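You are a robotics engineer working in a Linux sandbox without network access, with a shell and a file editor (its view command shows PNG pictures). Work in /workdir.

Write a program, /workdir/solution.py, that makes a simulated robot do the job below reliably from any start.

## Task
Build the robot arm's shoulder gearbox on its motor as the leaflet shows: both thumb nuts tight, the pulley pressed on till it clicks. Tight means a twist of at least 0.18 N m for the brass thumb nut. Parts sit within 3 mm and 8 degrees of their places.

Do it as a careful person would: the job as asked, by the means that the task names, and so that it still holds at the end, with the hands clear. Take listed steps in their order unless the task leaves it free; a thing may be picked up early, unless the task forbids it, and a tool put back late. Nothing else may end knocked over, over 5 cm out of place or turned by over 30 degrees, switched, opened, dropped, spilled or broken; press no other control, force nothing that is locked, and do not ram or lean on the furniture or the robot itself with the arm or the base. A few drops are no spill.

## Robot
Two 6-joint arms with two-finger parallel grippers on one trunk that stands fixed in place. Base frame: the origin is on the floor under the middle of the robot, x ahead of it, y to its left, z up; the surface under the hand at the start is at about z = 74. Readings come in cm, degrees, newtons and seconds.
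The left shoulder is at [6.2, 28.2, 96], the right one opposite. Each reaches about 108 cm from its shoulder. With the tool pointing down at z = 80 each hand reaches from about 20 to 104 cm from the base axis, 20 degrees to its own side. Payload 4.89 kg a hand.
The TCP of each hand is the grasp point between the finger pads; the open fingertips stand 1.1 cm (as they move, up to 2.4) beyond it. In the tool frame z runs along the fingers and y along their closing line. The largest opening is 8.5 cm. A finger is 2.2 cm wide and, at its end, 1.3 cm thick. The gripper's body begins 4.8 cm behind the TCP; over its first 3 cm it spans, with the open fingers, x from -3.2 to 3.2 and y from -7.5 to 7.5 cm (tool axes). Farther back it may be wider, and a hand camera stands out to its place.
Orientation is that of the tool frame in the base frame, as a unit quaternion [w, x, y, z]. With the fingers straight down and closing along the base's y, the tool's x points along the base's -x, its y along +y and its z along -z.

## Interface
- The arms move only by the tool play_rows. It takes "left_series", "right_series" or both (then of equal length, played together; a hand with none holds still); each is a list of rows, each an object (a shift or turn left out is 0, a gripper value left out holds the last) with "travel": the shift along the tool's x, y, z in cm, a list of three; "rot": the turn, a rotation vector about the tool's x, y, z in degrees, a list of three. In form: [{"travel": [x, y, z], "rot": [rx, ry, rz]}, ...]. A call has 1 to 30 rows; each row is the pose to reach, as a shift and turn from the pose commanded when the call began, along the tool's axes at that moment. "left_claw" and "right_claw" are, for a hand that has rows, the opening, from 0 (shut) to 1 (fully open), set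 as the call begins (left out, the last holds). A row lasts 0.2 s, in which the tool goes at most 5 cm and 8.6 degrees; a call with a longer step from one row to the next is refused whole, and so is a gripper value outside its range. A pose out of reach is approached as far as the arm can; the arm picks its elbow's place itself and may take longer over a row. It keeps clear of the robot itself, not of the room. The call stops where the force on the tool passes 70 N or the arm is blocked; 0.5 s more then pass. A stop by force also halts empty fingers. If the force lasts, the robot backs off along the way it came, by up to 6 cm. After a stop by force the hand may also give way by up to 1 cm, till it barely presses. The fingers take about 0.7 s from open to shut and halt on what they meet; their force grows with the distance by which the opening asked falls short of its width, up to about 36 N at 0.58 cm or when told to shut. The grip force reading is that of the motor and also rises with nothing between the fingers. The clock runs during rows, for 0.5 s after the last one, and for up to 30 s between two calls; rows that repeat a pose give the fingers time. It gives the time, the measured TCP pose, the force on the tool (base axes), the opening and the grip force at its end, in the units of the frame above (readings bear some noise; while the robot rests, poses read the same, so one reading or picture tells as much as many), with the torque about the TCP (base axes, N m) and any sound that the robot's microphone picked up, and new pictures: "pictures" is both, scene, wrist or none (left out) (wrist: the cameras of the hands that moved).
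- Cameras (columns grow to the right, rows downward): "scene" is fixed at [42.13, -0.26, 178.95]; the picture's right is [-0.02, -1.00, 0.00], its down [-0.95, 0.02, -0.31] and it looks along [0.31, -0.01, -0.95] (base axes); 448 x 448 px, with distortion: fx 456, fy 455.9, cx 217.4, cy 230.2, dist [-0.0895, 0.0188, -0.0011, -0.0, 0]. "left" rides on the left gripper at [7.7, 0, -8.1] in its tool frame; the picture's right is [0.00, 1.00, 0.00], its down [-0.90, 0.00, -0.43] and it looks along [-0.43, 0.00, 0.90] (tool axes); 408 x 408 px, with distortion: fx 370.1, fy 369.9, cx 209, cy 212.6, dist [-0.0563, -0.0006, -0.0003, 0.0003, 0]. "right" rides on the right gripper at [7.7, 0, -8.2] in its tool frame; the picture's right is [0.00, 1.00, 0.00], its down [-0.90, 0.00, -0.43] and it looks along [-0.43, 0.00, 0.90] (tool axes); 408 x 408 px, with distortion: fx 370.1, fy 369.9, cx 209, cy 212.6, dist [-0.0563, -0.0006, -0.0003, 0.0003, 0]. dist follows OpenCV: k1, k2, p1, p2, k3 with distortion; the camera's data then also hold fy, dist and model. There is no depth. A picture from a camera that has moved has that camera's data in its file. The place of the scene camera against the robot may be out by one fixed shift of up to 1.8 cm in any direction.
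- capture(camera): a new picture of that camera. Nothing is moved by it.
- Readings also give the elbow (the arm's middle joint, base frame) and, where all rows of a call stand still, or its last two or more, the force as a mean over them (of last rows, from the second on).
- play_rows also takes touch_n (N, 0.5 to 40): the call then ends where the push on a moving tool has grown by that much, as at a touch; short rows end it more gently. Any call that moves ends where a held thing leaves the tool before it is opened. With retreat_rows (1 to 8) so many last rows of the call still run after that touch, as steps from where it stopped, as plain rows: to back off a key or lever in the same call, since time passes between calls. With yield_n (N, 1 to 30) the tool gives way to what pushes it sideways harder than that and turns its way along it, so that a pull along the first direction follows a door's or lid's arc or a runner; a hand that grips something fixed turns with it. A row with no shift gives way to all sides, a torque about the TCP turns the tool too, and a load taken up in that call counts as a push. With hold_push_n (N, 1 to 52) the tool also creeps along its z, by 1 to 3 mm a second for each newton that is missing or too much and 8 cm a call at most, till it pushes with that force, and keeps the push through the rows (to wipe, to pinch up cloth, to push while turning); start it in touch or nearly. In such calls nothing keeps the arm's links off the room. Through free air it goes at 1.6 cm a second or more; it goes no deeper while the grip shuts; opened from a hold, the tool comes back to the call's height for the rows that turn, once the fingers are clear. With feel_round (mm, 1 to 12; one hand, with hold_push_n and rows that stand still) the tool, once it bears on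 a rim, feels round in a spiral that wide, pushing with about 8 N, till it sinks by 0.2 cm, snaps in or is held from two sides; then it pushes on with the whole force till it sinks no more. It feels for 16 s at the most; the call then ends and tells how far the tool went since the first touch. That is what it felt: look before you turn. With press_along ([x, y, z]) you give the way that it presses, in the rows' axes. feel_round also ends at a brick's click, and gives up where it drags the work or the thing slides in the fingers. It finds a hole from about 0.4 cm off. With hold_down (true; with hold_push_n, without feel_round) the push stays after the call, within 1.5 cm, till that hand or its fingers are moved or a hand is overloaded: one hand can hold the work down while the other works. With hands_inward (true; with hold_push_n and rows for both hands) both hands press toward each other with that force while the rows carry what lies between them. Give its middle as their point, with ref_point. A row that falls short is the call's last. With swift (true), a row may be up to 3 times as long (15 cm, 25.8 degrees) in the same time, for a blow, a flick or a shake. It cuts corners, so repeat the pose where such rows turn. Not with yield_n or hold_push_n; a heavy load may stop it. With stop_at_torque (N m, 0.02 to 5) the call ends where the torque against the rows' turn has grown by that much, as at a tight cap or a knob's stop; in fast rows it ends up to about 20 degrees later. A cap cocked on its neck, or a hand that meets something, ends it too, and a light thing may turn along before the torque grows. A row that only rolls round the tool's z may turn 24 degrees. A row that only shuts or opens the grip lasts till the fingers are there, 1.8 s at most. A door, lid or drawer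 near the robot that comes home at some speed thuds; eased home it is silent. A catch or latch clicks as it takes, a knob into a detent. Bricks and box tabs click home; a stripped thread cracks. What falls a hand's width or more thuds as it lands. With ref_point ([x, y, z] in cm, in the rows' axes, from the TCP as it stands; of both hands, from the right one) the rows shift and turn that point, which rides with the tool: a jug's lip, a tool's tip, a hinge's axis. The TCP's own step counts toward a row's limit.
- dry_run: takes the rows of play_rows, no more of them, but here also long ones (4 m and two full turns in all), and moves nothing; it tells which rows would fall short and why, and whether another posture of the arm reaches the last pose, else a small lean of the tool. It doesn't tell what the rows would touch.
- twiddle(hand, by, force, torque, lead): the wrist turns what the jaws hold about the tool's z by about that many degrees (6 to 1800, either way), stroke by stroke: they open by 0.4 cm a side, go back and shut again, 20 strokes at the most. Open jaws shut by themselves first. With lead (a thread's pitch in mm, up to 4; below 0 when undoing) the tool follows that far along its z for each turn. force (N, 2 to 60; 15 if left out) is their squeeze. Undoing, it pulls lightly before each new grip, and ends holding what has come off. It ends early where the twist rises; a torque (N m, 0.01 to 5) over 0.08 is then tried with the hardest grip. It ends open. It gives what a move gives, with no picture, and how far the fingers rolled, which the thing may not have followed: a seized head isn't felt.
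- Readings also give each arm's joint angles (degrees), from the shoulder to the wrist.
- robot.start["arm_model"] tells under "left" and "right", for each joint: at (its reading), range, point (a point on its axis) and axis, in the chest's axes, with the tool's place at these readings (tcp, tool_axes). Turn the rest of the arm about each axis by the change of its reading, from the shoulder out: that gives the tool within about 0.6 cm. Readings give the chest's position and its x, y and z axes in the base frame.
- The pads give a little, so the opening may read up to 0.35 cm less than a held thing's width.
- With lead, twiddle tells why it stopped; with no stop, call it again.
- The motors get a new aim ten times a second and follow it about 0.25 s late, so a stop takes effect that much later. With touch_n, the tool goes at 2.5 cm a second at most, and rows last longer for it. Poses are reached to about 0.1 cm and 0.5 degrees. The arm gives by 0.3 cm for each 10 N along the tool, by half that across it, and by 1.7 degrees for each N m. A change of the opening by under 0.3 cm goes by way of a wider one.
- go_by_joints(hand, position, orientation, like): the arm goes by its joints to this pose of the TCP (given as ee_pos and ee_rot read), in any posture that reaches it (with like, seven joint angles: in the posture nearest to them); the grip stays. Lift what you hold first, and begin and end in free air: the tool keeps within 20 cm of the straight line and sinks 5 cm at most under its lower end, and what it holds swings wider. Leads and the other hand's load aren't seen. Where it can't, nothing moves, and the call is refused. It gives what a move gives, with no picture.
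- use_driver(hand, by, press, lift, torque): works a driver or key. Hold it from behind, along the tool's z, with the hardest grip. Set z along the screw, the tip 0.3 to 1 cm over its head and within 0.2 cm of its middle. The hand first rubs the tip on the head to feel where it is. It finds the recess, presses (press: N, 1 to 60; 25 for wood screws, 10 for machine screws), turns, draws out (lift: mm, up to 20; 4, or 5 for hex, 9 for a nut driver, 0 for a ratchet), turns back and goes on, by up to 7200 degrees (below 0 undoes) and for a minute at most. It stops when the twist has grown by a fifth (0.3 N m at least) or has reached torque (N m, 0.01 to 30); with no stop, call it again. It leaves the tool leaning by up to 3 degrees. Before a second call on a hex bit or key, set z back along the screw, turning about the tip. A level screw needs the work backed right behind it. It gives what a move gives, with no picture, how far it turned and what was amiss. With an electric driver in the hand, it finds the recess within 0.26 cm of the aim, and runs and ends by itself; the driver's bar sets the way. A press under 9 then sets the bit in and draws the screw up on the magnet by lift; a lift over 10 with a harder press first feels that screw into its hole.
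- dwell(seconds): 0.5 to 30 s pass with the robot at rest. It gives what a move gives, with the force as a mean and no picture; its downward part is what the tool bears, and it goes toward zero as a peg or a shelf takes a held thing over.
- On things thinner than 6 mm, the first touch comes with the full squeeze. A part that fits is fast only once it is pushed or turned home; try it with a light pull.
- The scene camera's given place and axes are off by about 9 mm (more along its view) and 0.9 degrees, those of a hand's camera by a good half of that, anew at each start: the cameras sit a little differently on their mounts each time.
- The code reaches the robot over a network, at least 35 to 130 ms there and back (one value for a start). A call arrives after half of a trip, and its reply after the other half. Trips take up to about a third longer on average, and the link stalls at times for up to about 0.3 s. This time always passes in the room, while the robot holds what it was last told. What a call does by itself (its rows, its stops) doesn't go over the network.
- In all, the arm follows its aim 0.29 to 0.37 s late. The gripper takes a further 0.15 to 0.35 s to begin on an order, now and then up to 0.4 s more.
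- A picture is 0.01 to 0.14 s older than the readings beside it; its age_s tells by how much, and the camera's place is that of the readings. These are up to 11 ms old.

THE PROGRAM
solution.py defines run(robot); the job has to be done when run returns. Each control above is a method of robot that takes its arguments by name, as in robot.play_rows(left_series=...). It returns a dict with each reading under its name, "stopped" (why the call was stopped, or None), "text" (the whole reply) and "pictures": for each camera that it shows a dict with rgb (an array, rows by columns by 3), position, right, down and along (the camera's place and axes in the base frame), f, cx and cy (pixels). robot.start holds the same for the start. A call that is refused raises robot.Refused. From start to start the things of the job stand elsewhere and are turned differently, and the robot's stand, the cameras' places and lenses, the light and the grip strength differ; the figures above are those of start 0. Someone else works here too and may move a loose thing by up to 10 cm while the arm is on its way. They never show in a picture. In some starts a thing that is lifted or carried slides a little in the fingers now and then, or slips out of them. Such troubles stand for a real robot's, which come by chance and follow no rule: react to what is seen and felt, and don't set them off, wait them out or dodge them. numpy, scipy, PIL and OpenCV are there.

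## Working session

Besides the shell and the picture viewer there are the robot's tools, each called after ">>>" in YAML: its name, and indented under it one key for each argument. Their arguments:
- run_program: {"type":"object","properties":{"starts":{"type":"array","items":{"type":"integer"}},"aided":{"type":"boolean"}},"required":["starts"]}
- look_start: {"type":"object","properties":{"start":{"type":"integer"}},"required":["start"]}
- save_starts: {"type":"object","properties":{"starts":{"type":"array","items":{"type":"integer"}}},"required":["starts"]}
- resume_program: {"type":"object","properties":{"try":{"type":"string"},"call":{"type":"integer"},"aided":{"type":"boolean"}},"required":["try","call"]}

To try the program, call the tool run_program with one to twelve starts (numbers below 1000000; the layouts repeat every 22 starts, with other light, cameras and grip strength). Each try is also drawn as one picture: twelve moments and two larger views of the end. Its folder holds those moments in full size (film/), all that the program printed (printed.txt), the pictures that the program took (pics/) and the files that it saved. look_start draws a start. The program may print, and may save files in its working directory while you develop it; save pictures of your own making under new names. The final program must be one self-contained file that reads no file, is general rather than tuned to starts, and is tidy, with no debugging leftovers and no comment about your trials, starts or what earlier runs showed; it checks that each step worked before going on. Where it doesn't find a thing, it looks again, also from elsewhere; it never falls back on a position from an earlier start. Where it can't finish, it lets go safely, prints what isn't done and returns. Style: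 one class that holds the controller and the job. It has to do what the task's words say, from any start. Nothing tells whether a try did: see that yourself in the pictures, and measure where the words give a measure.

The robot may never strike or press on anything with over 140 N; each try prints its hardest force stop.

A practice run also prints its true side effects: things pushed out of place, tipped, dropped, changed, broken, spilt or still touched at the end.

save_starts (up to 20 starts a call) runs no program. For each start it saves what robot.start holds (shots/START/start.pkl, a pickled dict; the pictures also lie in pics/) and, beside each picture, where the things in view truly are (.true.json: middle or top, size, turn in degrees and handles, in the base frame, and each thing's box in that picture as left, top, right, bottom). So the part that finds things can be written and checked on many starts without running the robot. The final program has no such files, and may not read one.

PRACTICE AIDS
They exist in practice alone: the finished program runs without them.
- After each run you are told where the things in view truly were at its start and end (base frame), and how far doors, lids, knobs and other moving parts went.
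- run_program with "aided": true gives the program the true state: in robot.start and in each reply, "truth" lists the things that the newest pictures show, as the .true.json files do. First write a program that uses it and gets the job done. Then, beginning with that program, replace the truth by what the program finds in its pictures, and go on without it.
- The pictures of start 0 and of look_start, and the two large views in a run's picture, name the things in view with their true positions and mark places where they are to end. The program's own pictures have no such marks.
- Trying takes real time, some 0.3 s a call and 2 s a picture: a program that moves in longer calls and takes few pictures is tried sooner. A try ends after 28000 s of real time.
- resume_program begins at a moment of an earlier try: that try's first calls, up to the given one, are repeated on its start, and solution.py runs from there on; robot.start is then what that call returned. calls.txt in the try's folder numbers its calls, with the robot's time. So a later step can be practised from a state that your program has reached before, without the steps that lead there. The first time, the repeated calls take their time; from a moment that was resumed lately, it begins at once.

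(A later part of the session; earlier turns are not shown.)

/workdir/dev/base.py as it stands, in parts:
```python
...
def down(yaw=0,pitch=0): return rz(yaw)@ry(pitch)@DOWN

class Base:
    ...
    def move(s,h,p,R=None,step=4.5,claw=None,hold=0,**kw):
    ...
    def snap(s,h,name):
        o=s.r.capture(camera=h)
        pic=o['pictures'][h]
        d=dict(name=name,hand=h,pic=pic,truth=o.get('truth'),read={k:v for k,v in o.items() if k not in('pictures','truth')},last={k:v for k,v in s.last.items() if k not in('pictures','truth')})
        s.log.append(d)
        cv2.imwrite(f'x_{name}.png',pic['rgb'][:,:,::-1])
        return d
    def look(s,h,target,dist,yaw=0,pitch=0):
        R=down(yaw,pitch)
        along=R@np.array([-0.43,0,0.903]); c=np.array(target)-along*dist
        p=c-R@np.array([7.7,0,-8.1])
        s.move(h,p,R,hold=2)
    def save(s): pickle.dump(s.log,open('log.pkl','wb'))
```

>>> run_program:
  starts: [0]
  aided: true

```text
start 0: the program ran to its end; ended at 28 s after 29 calls; force stops 0; side effects: none; picture: runs/003_start0/film.png
truly, at the start (base frame, cm): steel bearing middle [95.7, 7.8, 74.6], turned 27.0 degrees; steel bearing middle [71.4, 14.0, 74.6], turned -114.0 degrees; orange lobed disc middle [84.0, -4.2, 74.6], turned 109.0 degrees; steel ring pin middle [72.8, 19.0, 75.7], turned -64.0 degrees; steel ring pin middle [84.5, -14.3, 75.7], turned 155.0 degrees; steel ring pin middle [82.1, 24.3, 75.7], turned 122.0 degrees; steel ring pin middle [89.9, 9.6, 75.7], turned 145.0 degrees; steel ring pin middle [88.6, 23.8, 75.7], turned 51.0 degrees; steel ring pin middle [66.1, -14.5, 75.7], turned -22.0 degrees; steel ring pin middle [65.7, 11.6, 75.7], turned -71.0 degrees; teal output rotor middle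 [76.8, 45.8, 76.8], turned 6.0 degrees; white gearbox cover middle [97.1, 36.3, 74.8], turned 15.0 degrees; brass thumb nut middle [64.9, -20.8, 74.7], turned 109.0 degrees; brass thumb nut middle [68.7, 6.2, 74.7], turned -94.0 degrees; white timing pulley middle [93.4, -11.1, 74.9], turned -168.0 degrees; shoulder motor middle [81.0, 10.0, 79.3], turned -90.0 degrees
truly, at the end (base frame, cm): steel bearing middle [95.7, 7.8, 74.6], turned 27.0 degrees; steel bearing middle [71.4, 14.0, 74.6], turned -114.0 degrees; orange lobed disc middle [84.0, -4.2, 74.6], turned 109.0 degrees; steel ring pin middle [72.8, 19.0, 75.7], turned -64.0 degrees; steel ring pin middle [84.5, -14.3, 75.7], turned 155.0 degrees; steel ring pin middle [82.1, 24.3, 75.7], turned 122.0 degrees; steel ring pin middle [89.9, 9.6, 75.7], turned 145.0 degrees; steel ring pin middle [88.6, 23.8, 75.7], turned 51.0 degrees; steel ring pin middle [66.1, -14.5, 75.7], turned -22.0 degrees; steel ring pin middle [65.7, 11.6, 75.7], turned -71.0 degrees; teal output rotor middle [76.8, 45.8, 76.8], turned 6.0 degrees; white gearbox cover middle [97.1, 36.3, 74.8], turned 15.0 degrees; brass thumb nut middle [64.9, -20.8, 74.7], turned 109.0 degrees; brass thumb nut middle [68.7, 6.2, 74.7], turned -94.0 degrees; white timing pulley middle [93.4, -11.1, 74.9], turned -168.0 degrees; shoulder motor middle [81.0, 10.0, 79.3], turned -90.0 degrees
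p_z': [74.0, 75.3]}, {'name': 'steel bearing', 'centre': [71.4, 14.0, 74.6], 'size': [2.0, 2.0, 1.3], 'yaw': -114.0, 'tilt': 0, 'foot_top_z': [74.0, 75.3]}, {'name': 'orange lobed disc', 'centre': [84.0, -4.2, 74.6], 'size': [5.1, 5.6, 1.2], 'yaw': 109.0, 'tilt': 0, 'foot_top_z': [74.0, 75.2]}, {'name': 'steel ring pin', 'centre': [72.8, 19.0, 75.7], 'size': [1.2, 1.2, 3.4], 'yaw': -64.0, 'tilt': 0, 'foot_top_z': [74.0, 77.4]}, {'name': 'steel ring pin', 'centre': [84.5, -14.3, 75.7], 'size': [1.2, 1.2, 3.4], 'yaw': 155.0, 'tilt': 0, 'foot_top_z': [74.0, 77.4]}, {'name': 'steel ring pin', 'centre': [82.1, 24.3, 75.7], 'size': [1.2, 1.2, 3.4], 'yaw': 122.0, 'tilt': 0, 'foot_top_z': [74.0, 77.4]}, {'name': 'steel ring pin', 'centre': [89.9, 9.6, 75.7], 'size': [1.2, 1.2, 3.4], 'yaw': 145.0, 'tilt': 0, 'foot_top_z': [74.0, 77.4]}, {'name': 'steel ring pin', 'centre': [88.6, 23.8, 75.7], 'size': [1.2, 1.2, 3.4], 'yaw': 51.0, 'tilt': 0, 'foot_top_z': [74.0, 77.4]}, {'name': 'steel ring pin', 'centre': [66.1, -14.5, 75.7], 'size': [1.2, 1.2, 3.4], 'yaw': -22.0, 'tilt': 0, 'foot_top_z': [74.0, 77.4]}, {'name': 'steel ring pin', 'centre': [65.7, 11.6, 75.7], 'size': [1.2, 1.2, 3.4], 'yaw': -71.0, 'tilt': 0, 'foot_top_z': [74.0, 77.4]}, {'name': 'teal output rotor', 'centre': [76.8, 45.8, 76.8], 'size': [4.4, 4.4, 5.5], 'yaw': 6.0, 'tilt': 0, 'foot_top_z': [74.0, 79.5]}, {'name': 'white gearbox cover', 'centre': [97.1, 36.3, 74.8], 'size': [14.0, 8.2, 1.6], 'yaw': 15.0, 'tilt': 0, 'foot_top_z': [74.0, 75.6]}, {'name': 'brass thumb nut', 'centre': [64.9, -20.8, 74.7], 'size': [2.8, 2.8, 1.4], 'yaw': 109.0, 'tilt': 0, 'foot_top_z': [74.0, 75.4]}, {'name': 'brass thumb nut', 'centre': [68.7, 6.2, 74.7], 'size': [2.8, 2.8, 1.4], 'yaw': -94.0, 'tilt': 0, 'foot_top_z': [74.0, 75.4]}, {'name':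 'white timing pulley', 'centre': [93.4, -11.1, 74.9], 'size': [4.2, 4.2, 1.8], 'yaw': -168.0, 'tilt': 0, 'foot_top_z': [74.0, 75.8]}, {'name': 'shoulder motor', 'centre': [81.0, 10.0, 79.3], 'size': [16.0, 11.2, 10.7], 'yaw': -90.0, 'tilt': 0, 'foot_top_z': [74.0, 84.7]}]
{'stopped': None, 'text': 'taken', 'taken': ''}
[104.33, 20.05, 102.84] [0.2, -1.1, -0.2]
[104.29, 19.64, 102.84] [0.1, -0.2, -0.3]
[104.16, 18.67, 102.72] [-0.1, 0.0, -0.1]
[103.25, 21.11, 95.04] [-0.2, -1.2, -0.5]
[103.21, 10.94, 95.13] [-0.6, -0.3, -0.2]
[102.99, 10.07, 95.09] [-0.2, -0.5, 0.6]
[100.37, 21.06, 88.17] [0.0, 0.4, -0.2]
[100.44, 9.84, 87.96] [0.2, -0.4, -0.2]
[100.06, 1.17, 88.31] [0.1, -0.3, 0.5]
```

```bash
cd /workdir; ls -R runs/003_start0 | head -80; cat runs/003_start0/calls.txt | cut -c1-300; cat > dev/mont.py <<'E'
import sys,cv2,numpy as np
def mont(files,out,cols=4,scale=1.0):
    ims=[cv2.imread(f) if isinstance(f,str) else f for f in files]
    ims=[cv2.resize(i,None,fx=scale,fy=scale,interpolation=cv2.INTER_CUBIC) for i in ims]
    h=max(i.shape[0] for i in ims); w=max(i.shape[1] for i in ims)
    rows=(len(ims)+cols-1)//cols
    W=np.zeros((rows*h,cols*w,3),np.uint8)
    for k,i in enumerate(ims): W[k//cols*h:k//cols*h+i.shape[0],k%cols*w:k%cols*w+i.shape[1]]=i
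    cv2.imwrite(out,W)
if __name__=='__main__':
    mont(sys.argv[4:],sys.argv[1],int(sys.argv[2]),float(sys.argv[3]))
E
python dev/mont.py /tmp/a.png 4 1 $(find runs/003_start0 -name 'x_*.png' | sort)
```

```text
runs/003_start0:
calls.txt
film
film.png
log.pkl
pics
printed.txt
solution.py
x_leaf0.png
x_leaf1.png
x_leaf2.png
x_leaf3.png
x_leaf4.png
x_leaf5.png
x_leaf6.png
x_leaf7.png
x_leaf8.png
x_leaf9.png
x_motor0.png
x_motor1.png
x_motor2.png

runs/003_start0/film:
00_0s.png
01_0s.png
02_6s.png
03_6s.png
04_11s.png
05_11s.png
06_17s.png
07_17s.png
08_23s.png
09_23s.png
10_28s.png
11_28s.png

runs/003_start0/pics:
000_left.json
000_left.png
000_right.json
000_right.png
000_scene.json
000_scene.png
003_left.json
003_left.png
006_left.json
006_left.png
008_left.json
008_left.png
010_left.json
010_left.png
012_left.json
012_left.png
015_left.json
015_left.png
017_left.json
017_left.png
019_left.json
019_left.png
022_left.json
022_left.png
024_left.json
024_left.png
027_left.json
027_left.png
030_left.json
030_left.png
032_left.json
032_left.png
1 1.3 s play_rows
2 3.6 s play_rows
3 3.6 s capture
4 5.5 s play_rows
5 5.6 s capture
6 6.5 s play_rows
7 6.5 s capture
8 7.4 s play_rows
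9 7.4 s capture
10 9.0 s play_rows
11 9.0 s capture
12 11.2 s play_rows
13 11.2 s capture
14 13.0 s play_rows
15 13.0 s capture
16 14.8 s play_rows
17 14.9 s capture
18 16.6 s play_rows
19 16.6 s capture
20 18.1 s play_rows
21 18.1 s capture
22 20.1 s play_rows
23 21.6 s play_rows
24 21.6 s capture
25 23.3 s play_rows
26 23.3 s capture
27 26.0 s play_rows
28 26.0 s capture
29 27.9 s play_rows
```

View /tmp/a.png

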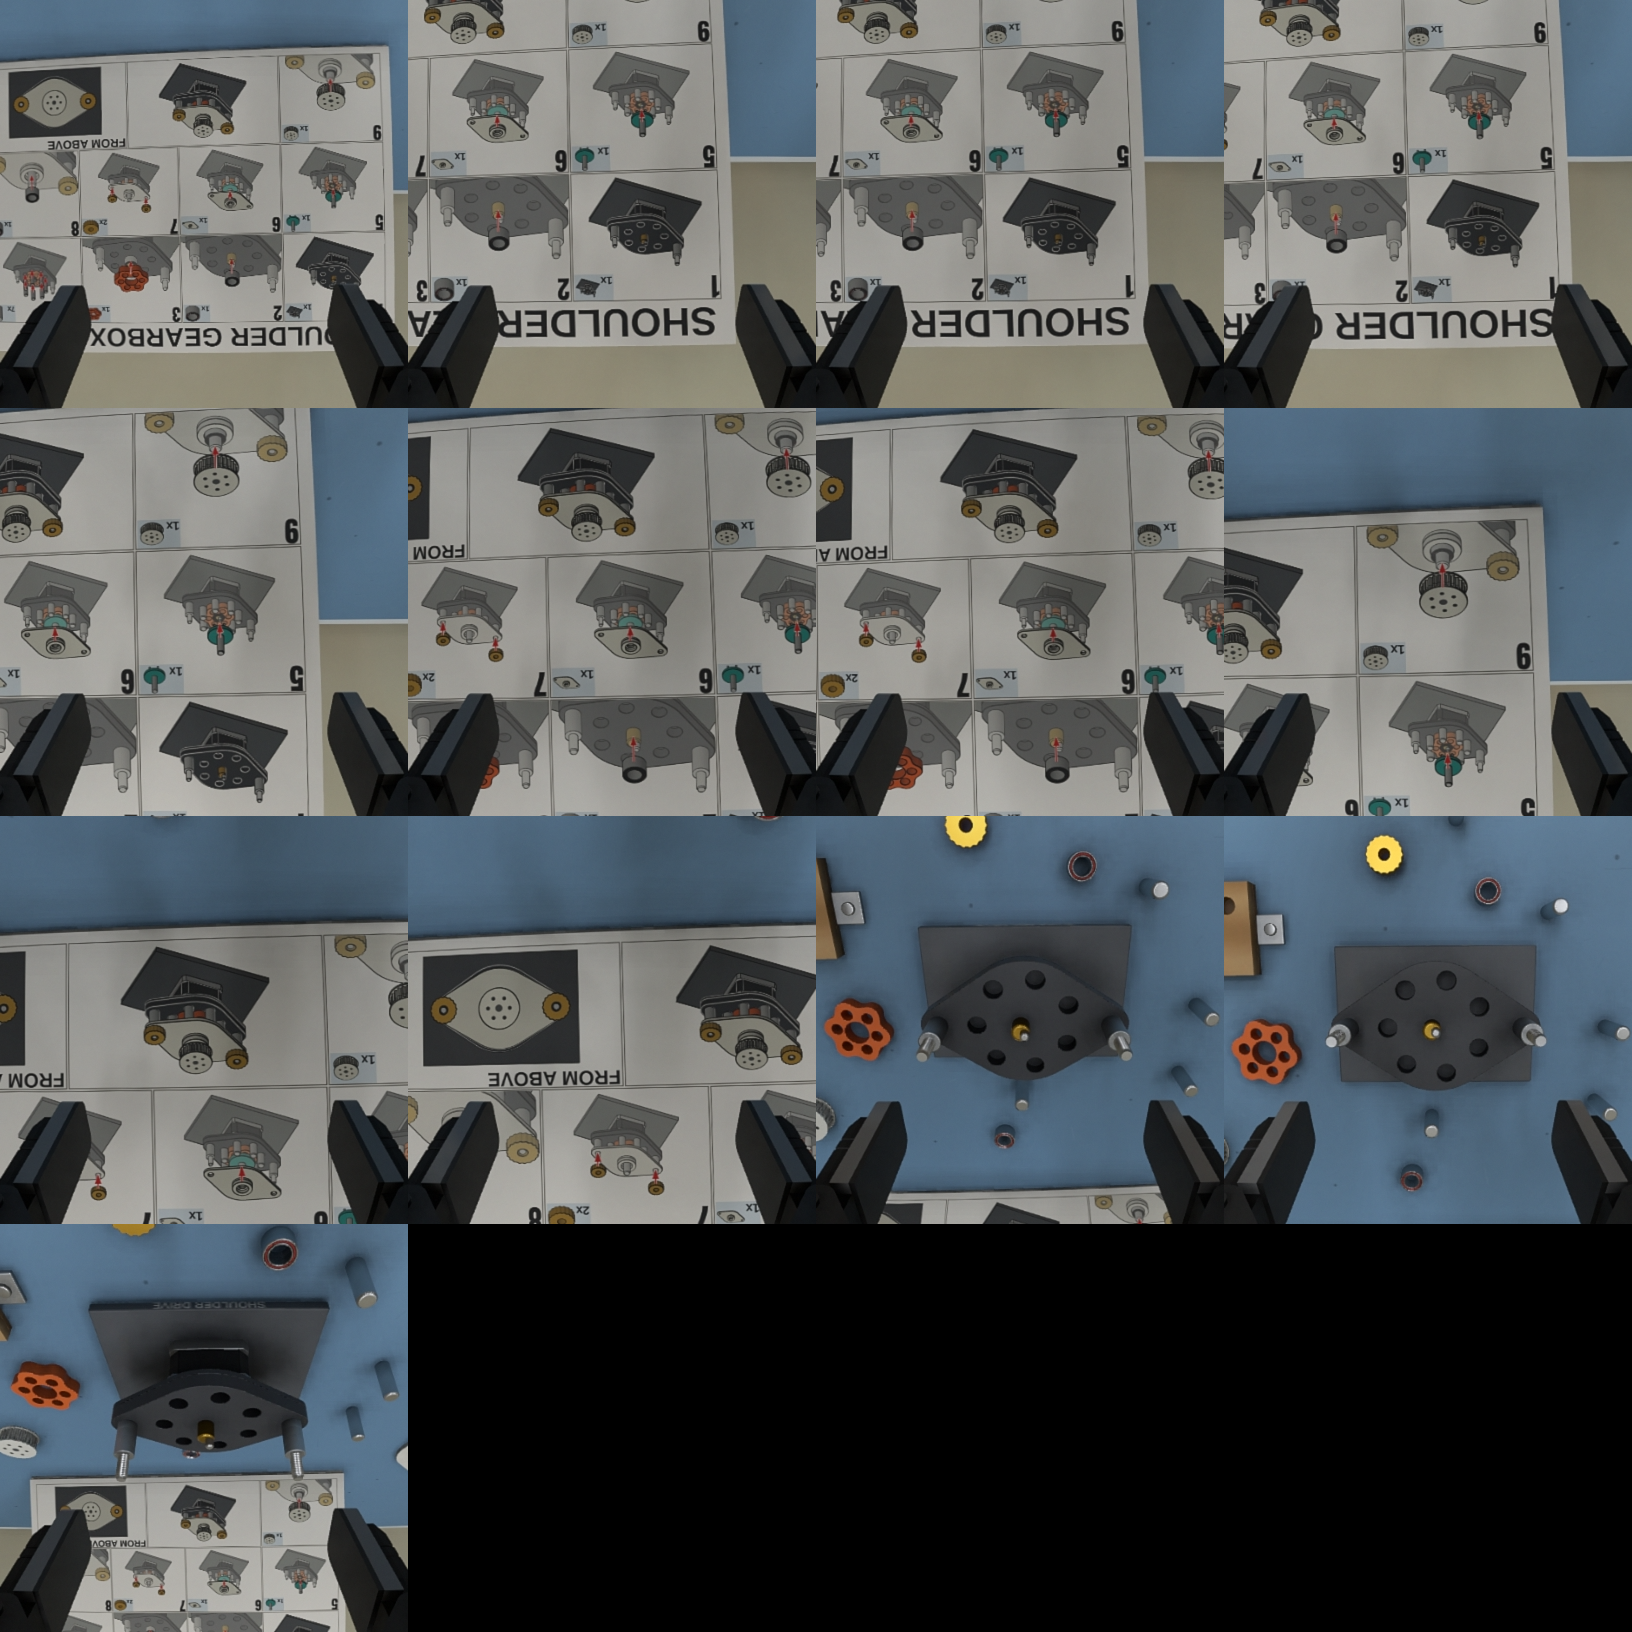

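```bash
cd /workdir; cat dev/base.py > solution.py; cat >> solution.py <<'E'

def run(robot):
    b=Base(robot)
    h='right'
    b.move(h,[70,-15,102])
    for i,(y,z,x) in enumerate([(-3,92,114),(-10,92,114),(-8,85,111)]):
        b.look(h,[x,y,z],20,10,-32); b.snap(h,f'leaf{i+1}'); print(b.last['right_ee_pos'],b.last['right_force'])
    b.move(h,[80,-15,98],down())
    b.look(h,[84,-4.2,75],14,0,20); b.snap(h,'disc0')
    b.look(h,[84,-4.2,75],17,0,-15); b.snap(h,'disc1')
    b.move(h,[85,-12,90],down())
    b.look(h,[93.4,-11.1,75],15,0,20); b.snap(h,'pul0')
    b.look(h,[93.4,-11.1,75],17,0,-20); b.snap(h,'pul1')
    b.move(h,[70,-20,90],down())
    b.look(h,[64.9,-20.8,75],14,0,20); b.snap(h,'nut0')
    b.look(h,[64.9,-20.8,75],17,0,-20); b.snap(h,'nut1')
    b.move(h,[70,-15,92],down())
    b.look(h,[75,-11,77],20,0,10); b.snap(h,'block0')
    b.look(h,[75,-11,77],22,0,-25); b.snap(h,'block1')
    b.move(h,[65,-30,102],down())
    h='left'
    b.look(h,[76.8,45.8,77],16,0,20); b.snap(h,'rot0')
    b.look(h,[76.8,45.8,77],17,0,-20); b.snap(h,'rot1')
    b.look(h,[76.8,45.8,76],20,0,-45); b.snap(h,'rot2')
    b.move(h,[85,36,92],down())
    b.look(h,[97.1,36.3,75],18,0,20); b.snap(h,'cov0')
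    b.look(h,[97.1,36.3,75],19,0,-25); b.snap(h,'cov1')
    b.move(h,[72,14,95],down())
    b.look(h,[71.4,14,75],17,0,0); b.snap(h,'bea0')
    b.move(h,[75,10,95],down())
    b.look(h,[81,10,82],15,0,20); b.snap(h,'motor0')
    b.look(h,[81,10,82],17,0,-10); b.snap(h,'motor1')
    b.look(h,[81,10,82],20,0,-45); b.snap(h,'motor2')
    b.move(h,[80,10,102],down())
    b.save()
E
```

```text
(no output)
```

>>> run_program:
  starts: [0]

```text
start 0: the program ran to its end; ended at 54 s after 50 calls; force stops 0; side effects: none; picture: runs/004_start0/film.png
truly, at the start (base frame, cm): steel bearing middle [95.7, 7.8, 74.6], turned 27.0 degrees; steel bearing middle [71.4, 14.0, 74.6], turned -114.0 degrees; orange lobed disc middle [84.0, -4.2, 74.6], turned 109.0 degrees; steel ring pin middle [72.8, 19.0, 75.7], turned -64.0 degrees; steel ring pin middle [84.5, -14.3, 75.7], turned 155.0 degrees; steel ring pin middle [82.1, 24.3, 75.7], turned 122.0 degrees; steel ring pin middle [89.9, 9.6, 75.7], turned 145.0 degrees; steel ring pin middle [88.6, 23.8, 75.7], turned 51.0 degrees; steel ring pin middle [66.1, -14.5, 75.7], turned -22.0 degrees; steel ring pin middle [65.7, 11.6, 75.7], turned -71.0 degrees; teal output rotor middle [76.8, 45.8, 76.8], turned 6.0 degrees; white gearbox cover middle [97.1, 36.3, 74.8], turned 15.0 degrees; brass thumb nut middle [64.9, -20.8, 74.7], turned 109.0 degrees; brass thumb nut middle [68.7, 6.2, 74.7], turned -94.0 degrees; white timing pulley middle [93.4, -11.1, 74.9], turned -168.0 degrees; shoulder motor middle [81.0, 10.0, 79.3], turned -90.0 degrees
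truly, at the end (base frame, cm): steel bearing middle [71.4, 14.0, 74.6], turned -114.0 degrees; orange lobed disc middle [84.0, -4.2, 74.6], turned 109.0 degrees; steel ring pin middle [72.8, 19.0, 75.7], turned -64.0 degrees; steel ring pin middle [84.5, -14.3, 75.7], turned 155.0 degrees; steel ring pin middle [82.1, 24.3, 75.7], turned 122.0 degrees; steel ring pin middle [89.9, 9.6, 75.7], turned 145.0 degrees; steel ring pin middle [88.6, 23.8, 75.7], turned 51.0 degrees; steel ring pin middle [66.1, -14.5, 75.7], turned -22.0 degrees; steel ring pin middle [65.7, 11.6, 75.7], turned -71.0 degrees; teal output rotor middle [76.8, 45.8, 76.8], turned 6.0 degrees; white gearbox cover middle [97.1, 36.3, 74.8], turned 15.0 degrees; brass thumb nut middle [64.9, -20.8, 74.7], turned 109.0 degrees; brass thumb nut middle [68.7, 6.2, 74.7], turned -94.0 degrees; white timing pulley middle [93.4, -11.1, 74.9], turned -168.0 degrees; shoulder motor middle [81.0, 10.0, 79.3], turned -90.0 degrees; leaflet middle [113.2, 6.7, 87.3], turned -88.0 degrees
[97.59, -7.17, 100.57] [-0.2, 0.2, 0.0]
[98.08, -7.51, 100.54] [-0.3, -0.7, -0.5]
[100.27, -8.12, 97.96] [-0.8, 0.1, 0.1]
```

```bash
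cd /workdir; python - <<'E'
import sys; sys.path.insert(0,'dev')
from mont import *
d='runs/004_start0/x_'
L=lambda n: cv2.imread(d+n+'.png')[::-1,::-1]
mont([L(n) for n in ['leaf1','leaf2','leaf3']]+[cv2.imread('runs/003_start0/x_leaf1.png')[::-1,::-1]],'/tmp/a.png',2,2.0)
mont([L(n)[60:340,64:344] for n in 'disc0 disc1 pul0 pul1 nut0 nut1 rot0 rot1 rot2 cov0 cov1 bea0'.split()],'/tmp/b.png',4,1.7)
mont([L(n) for n in 'block0 motor0 motor1 motor2'.split()],'/tmp/c.png',2,2)
E
```

```text
(no output)
```

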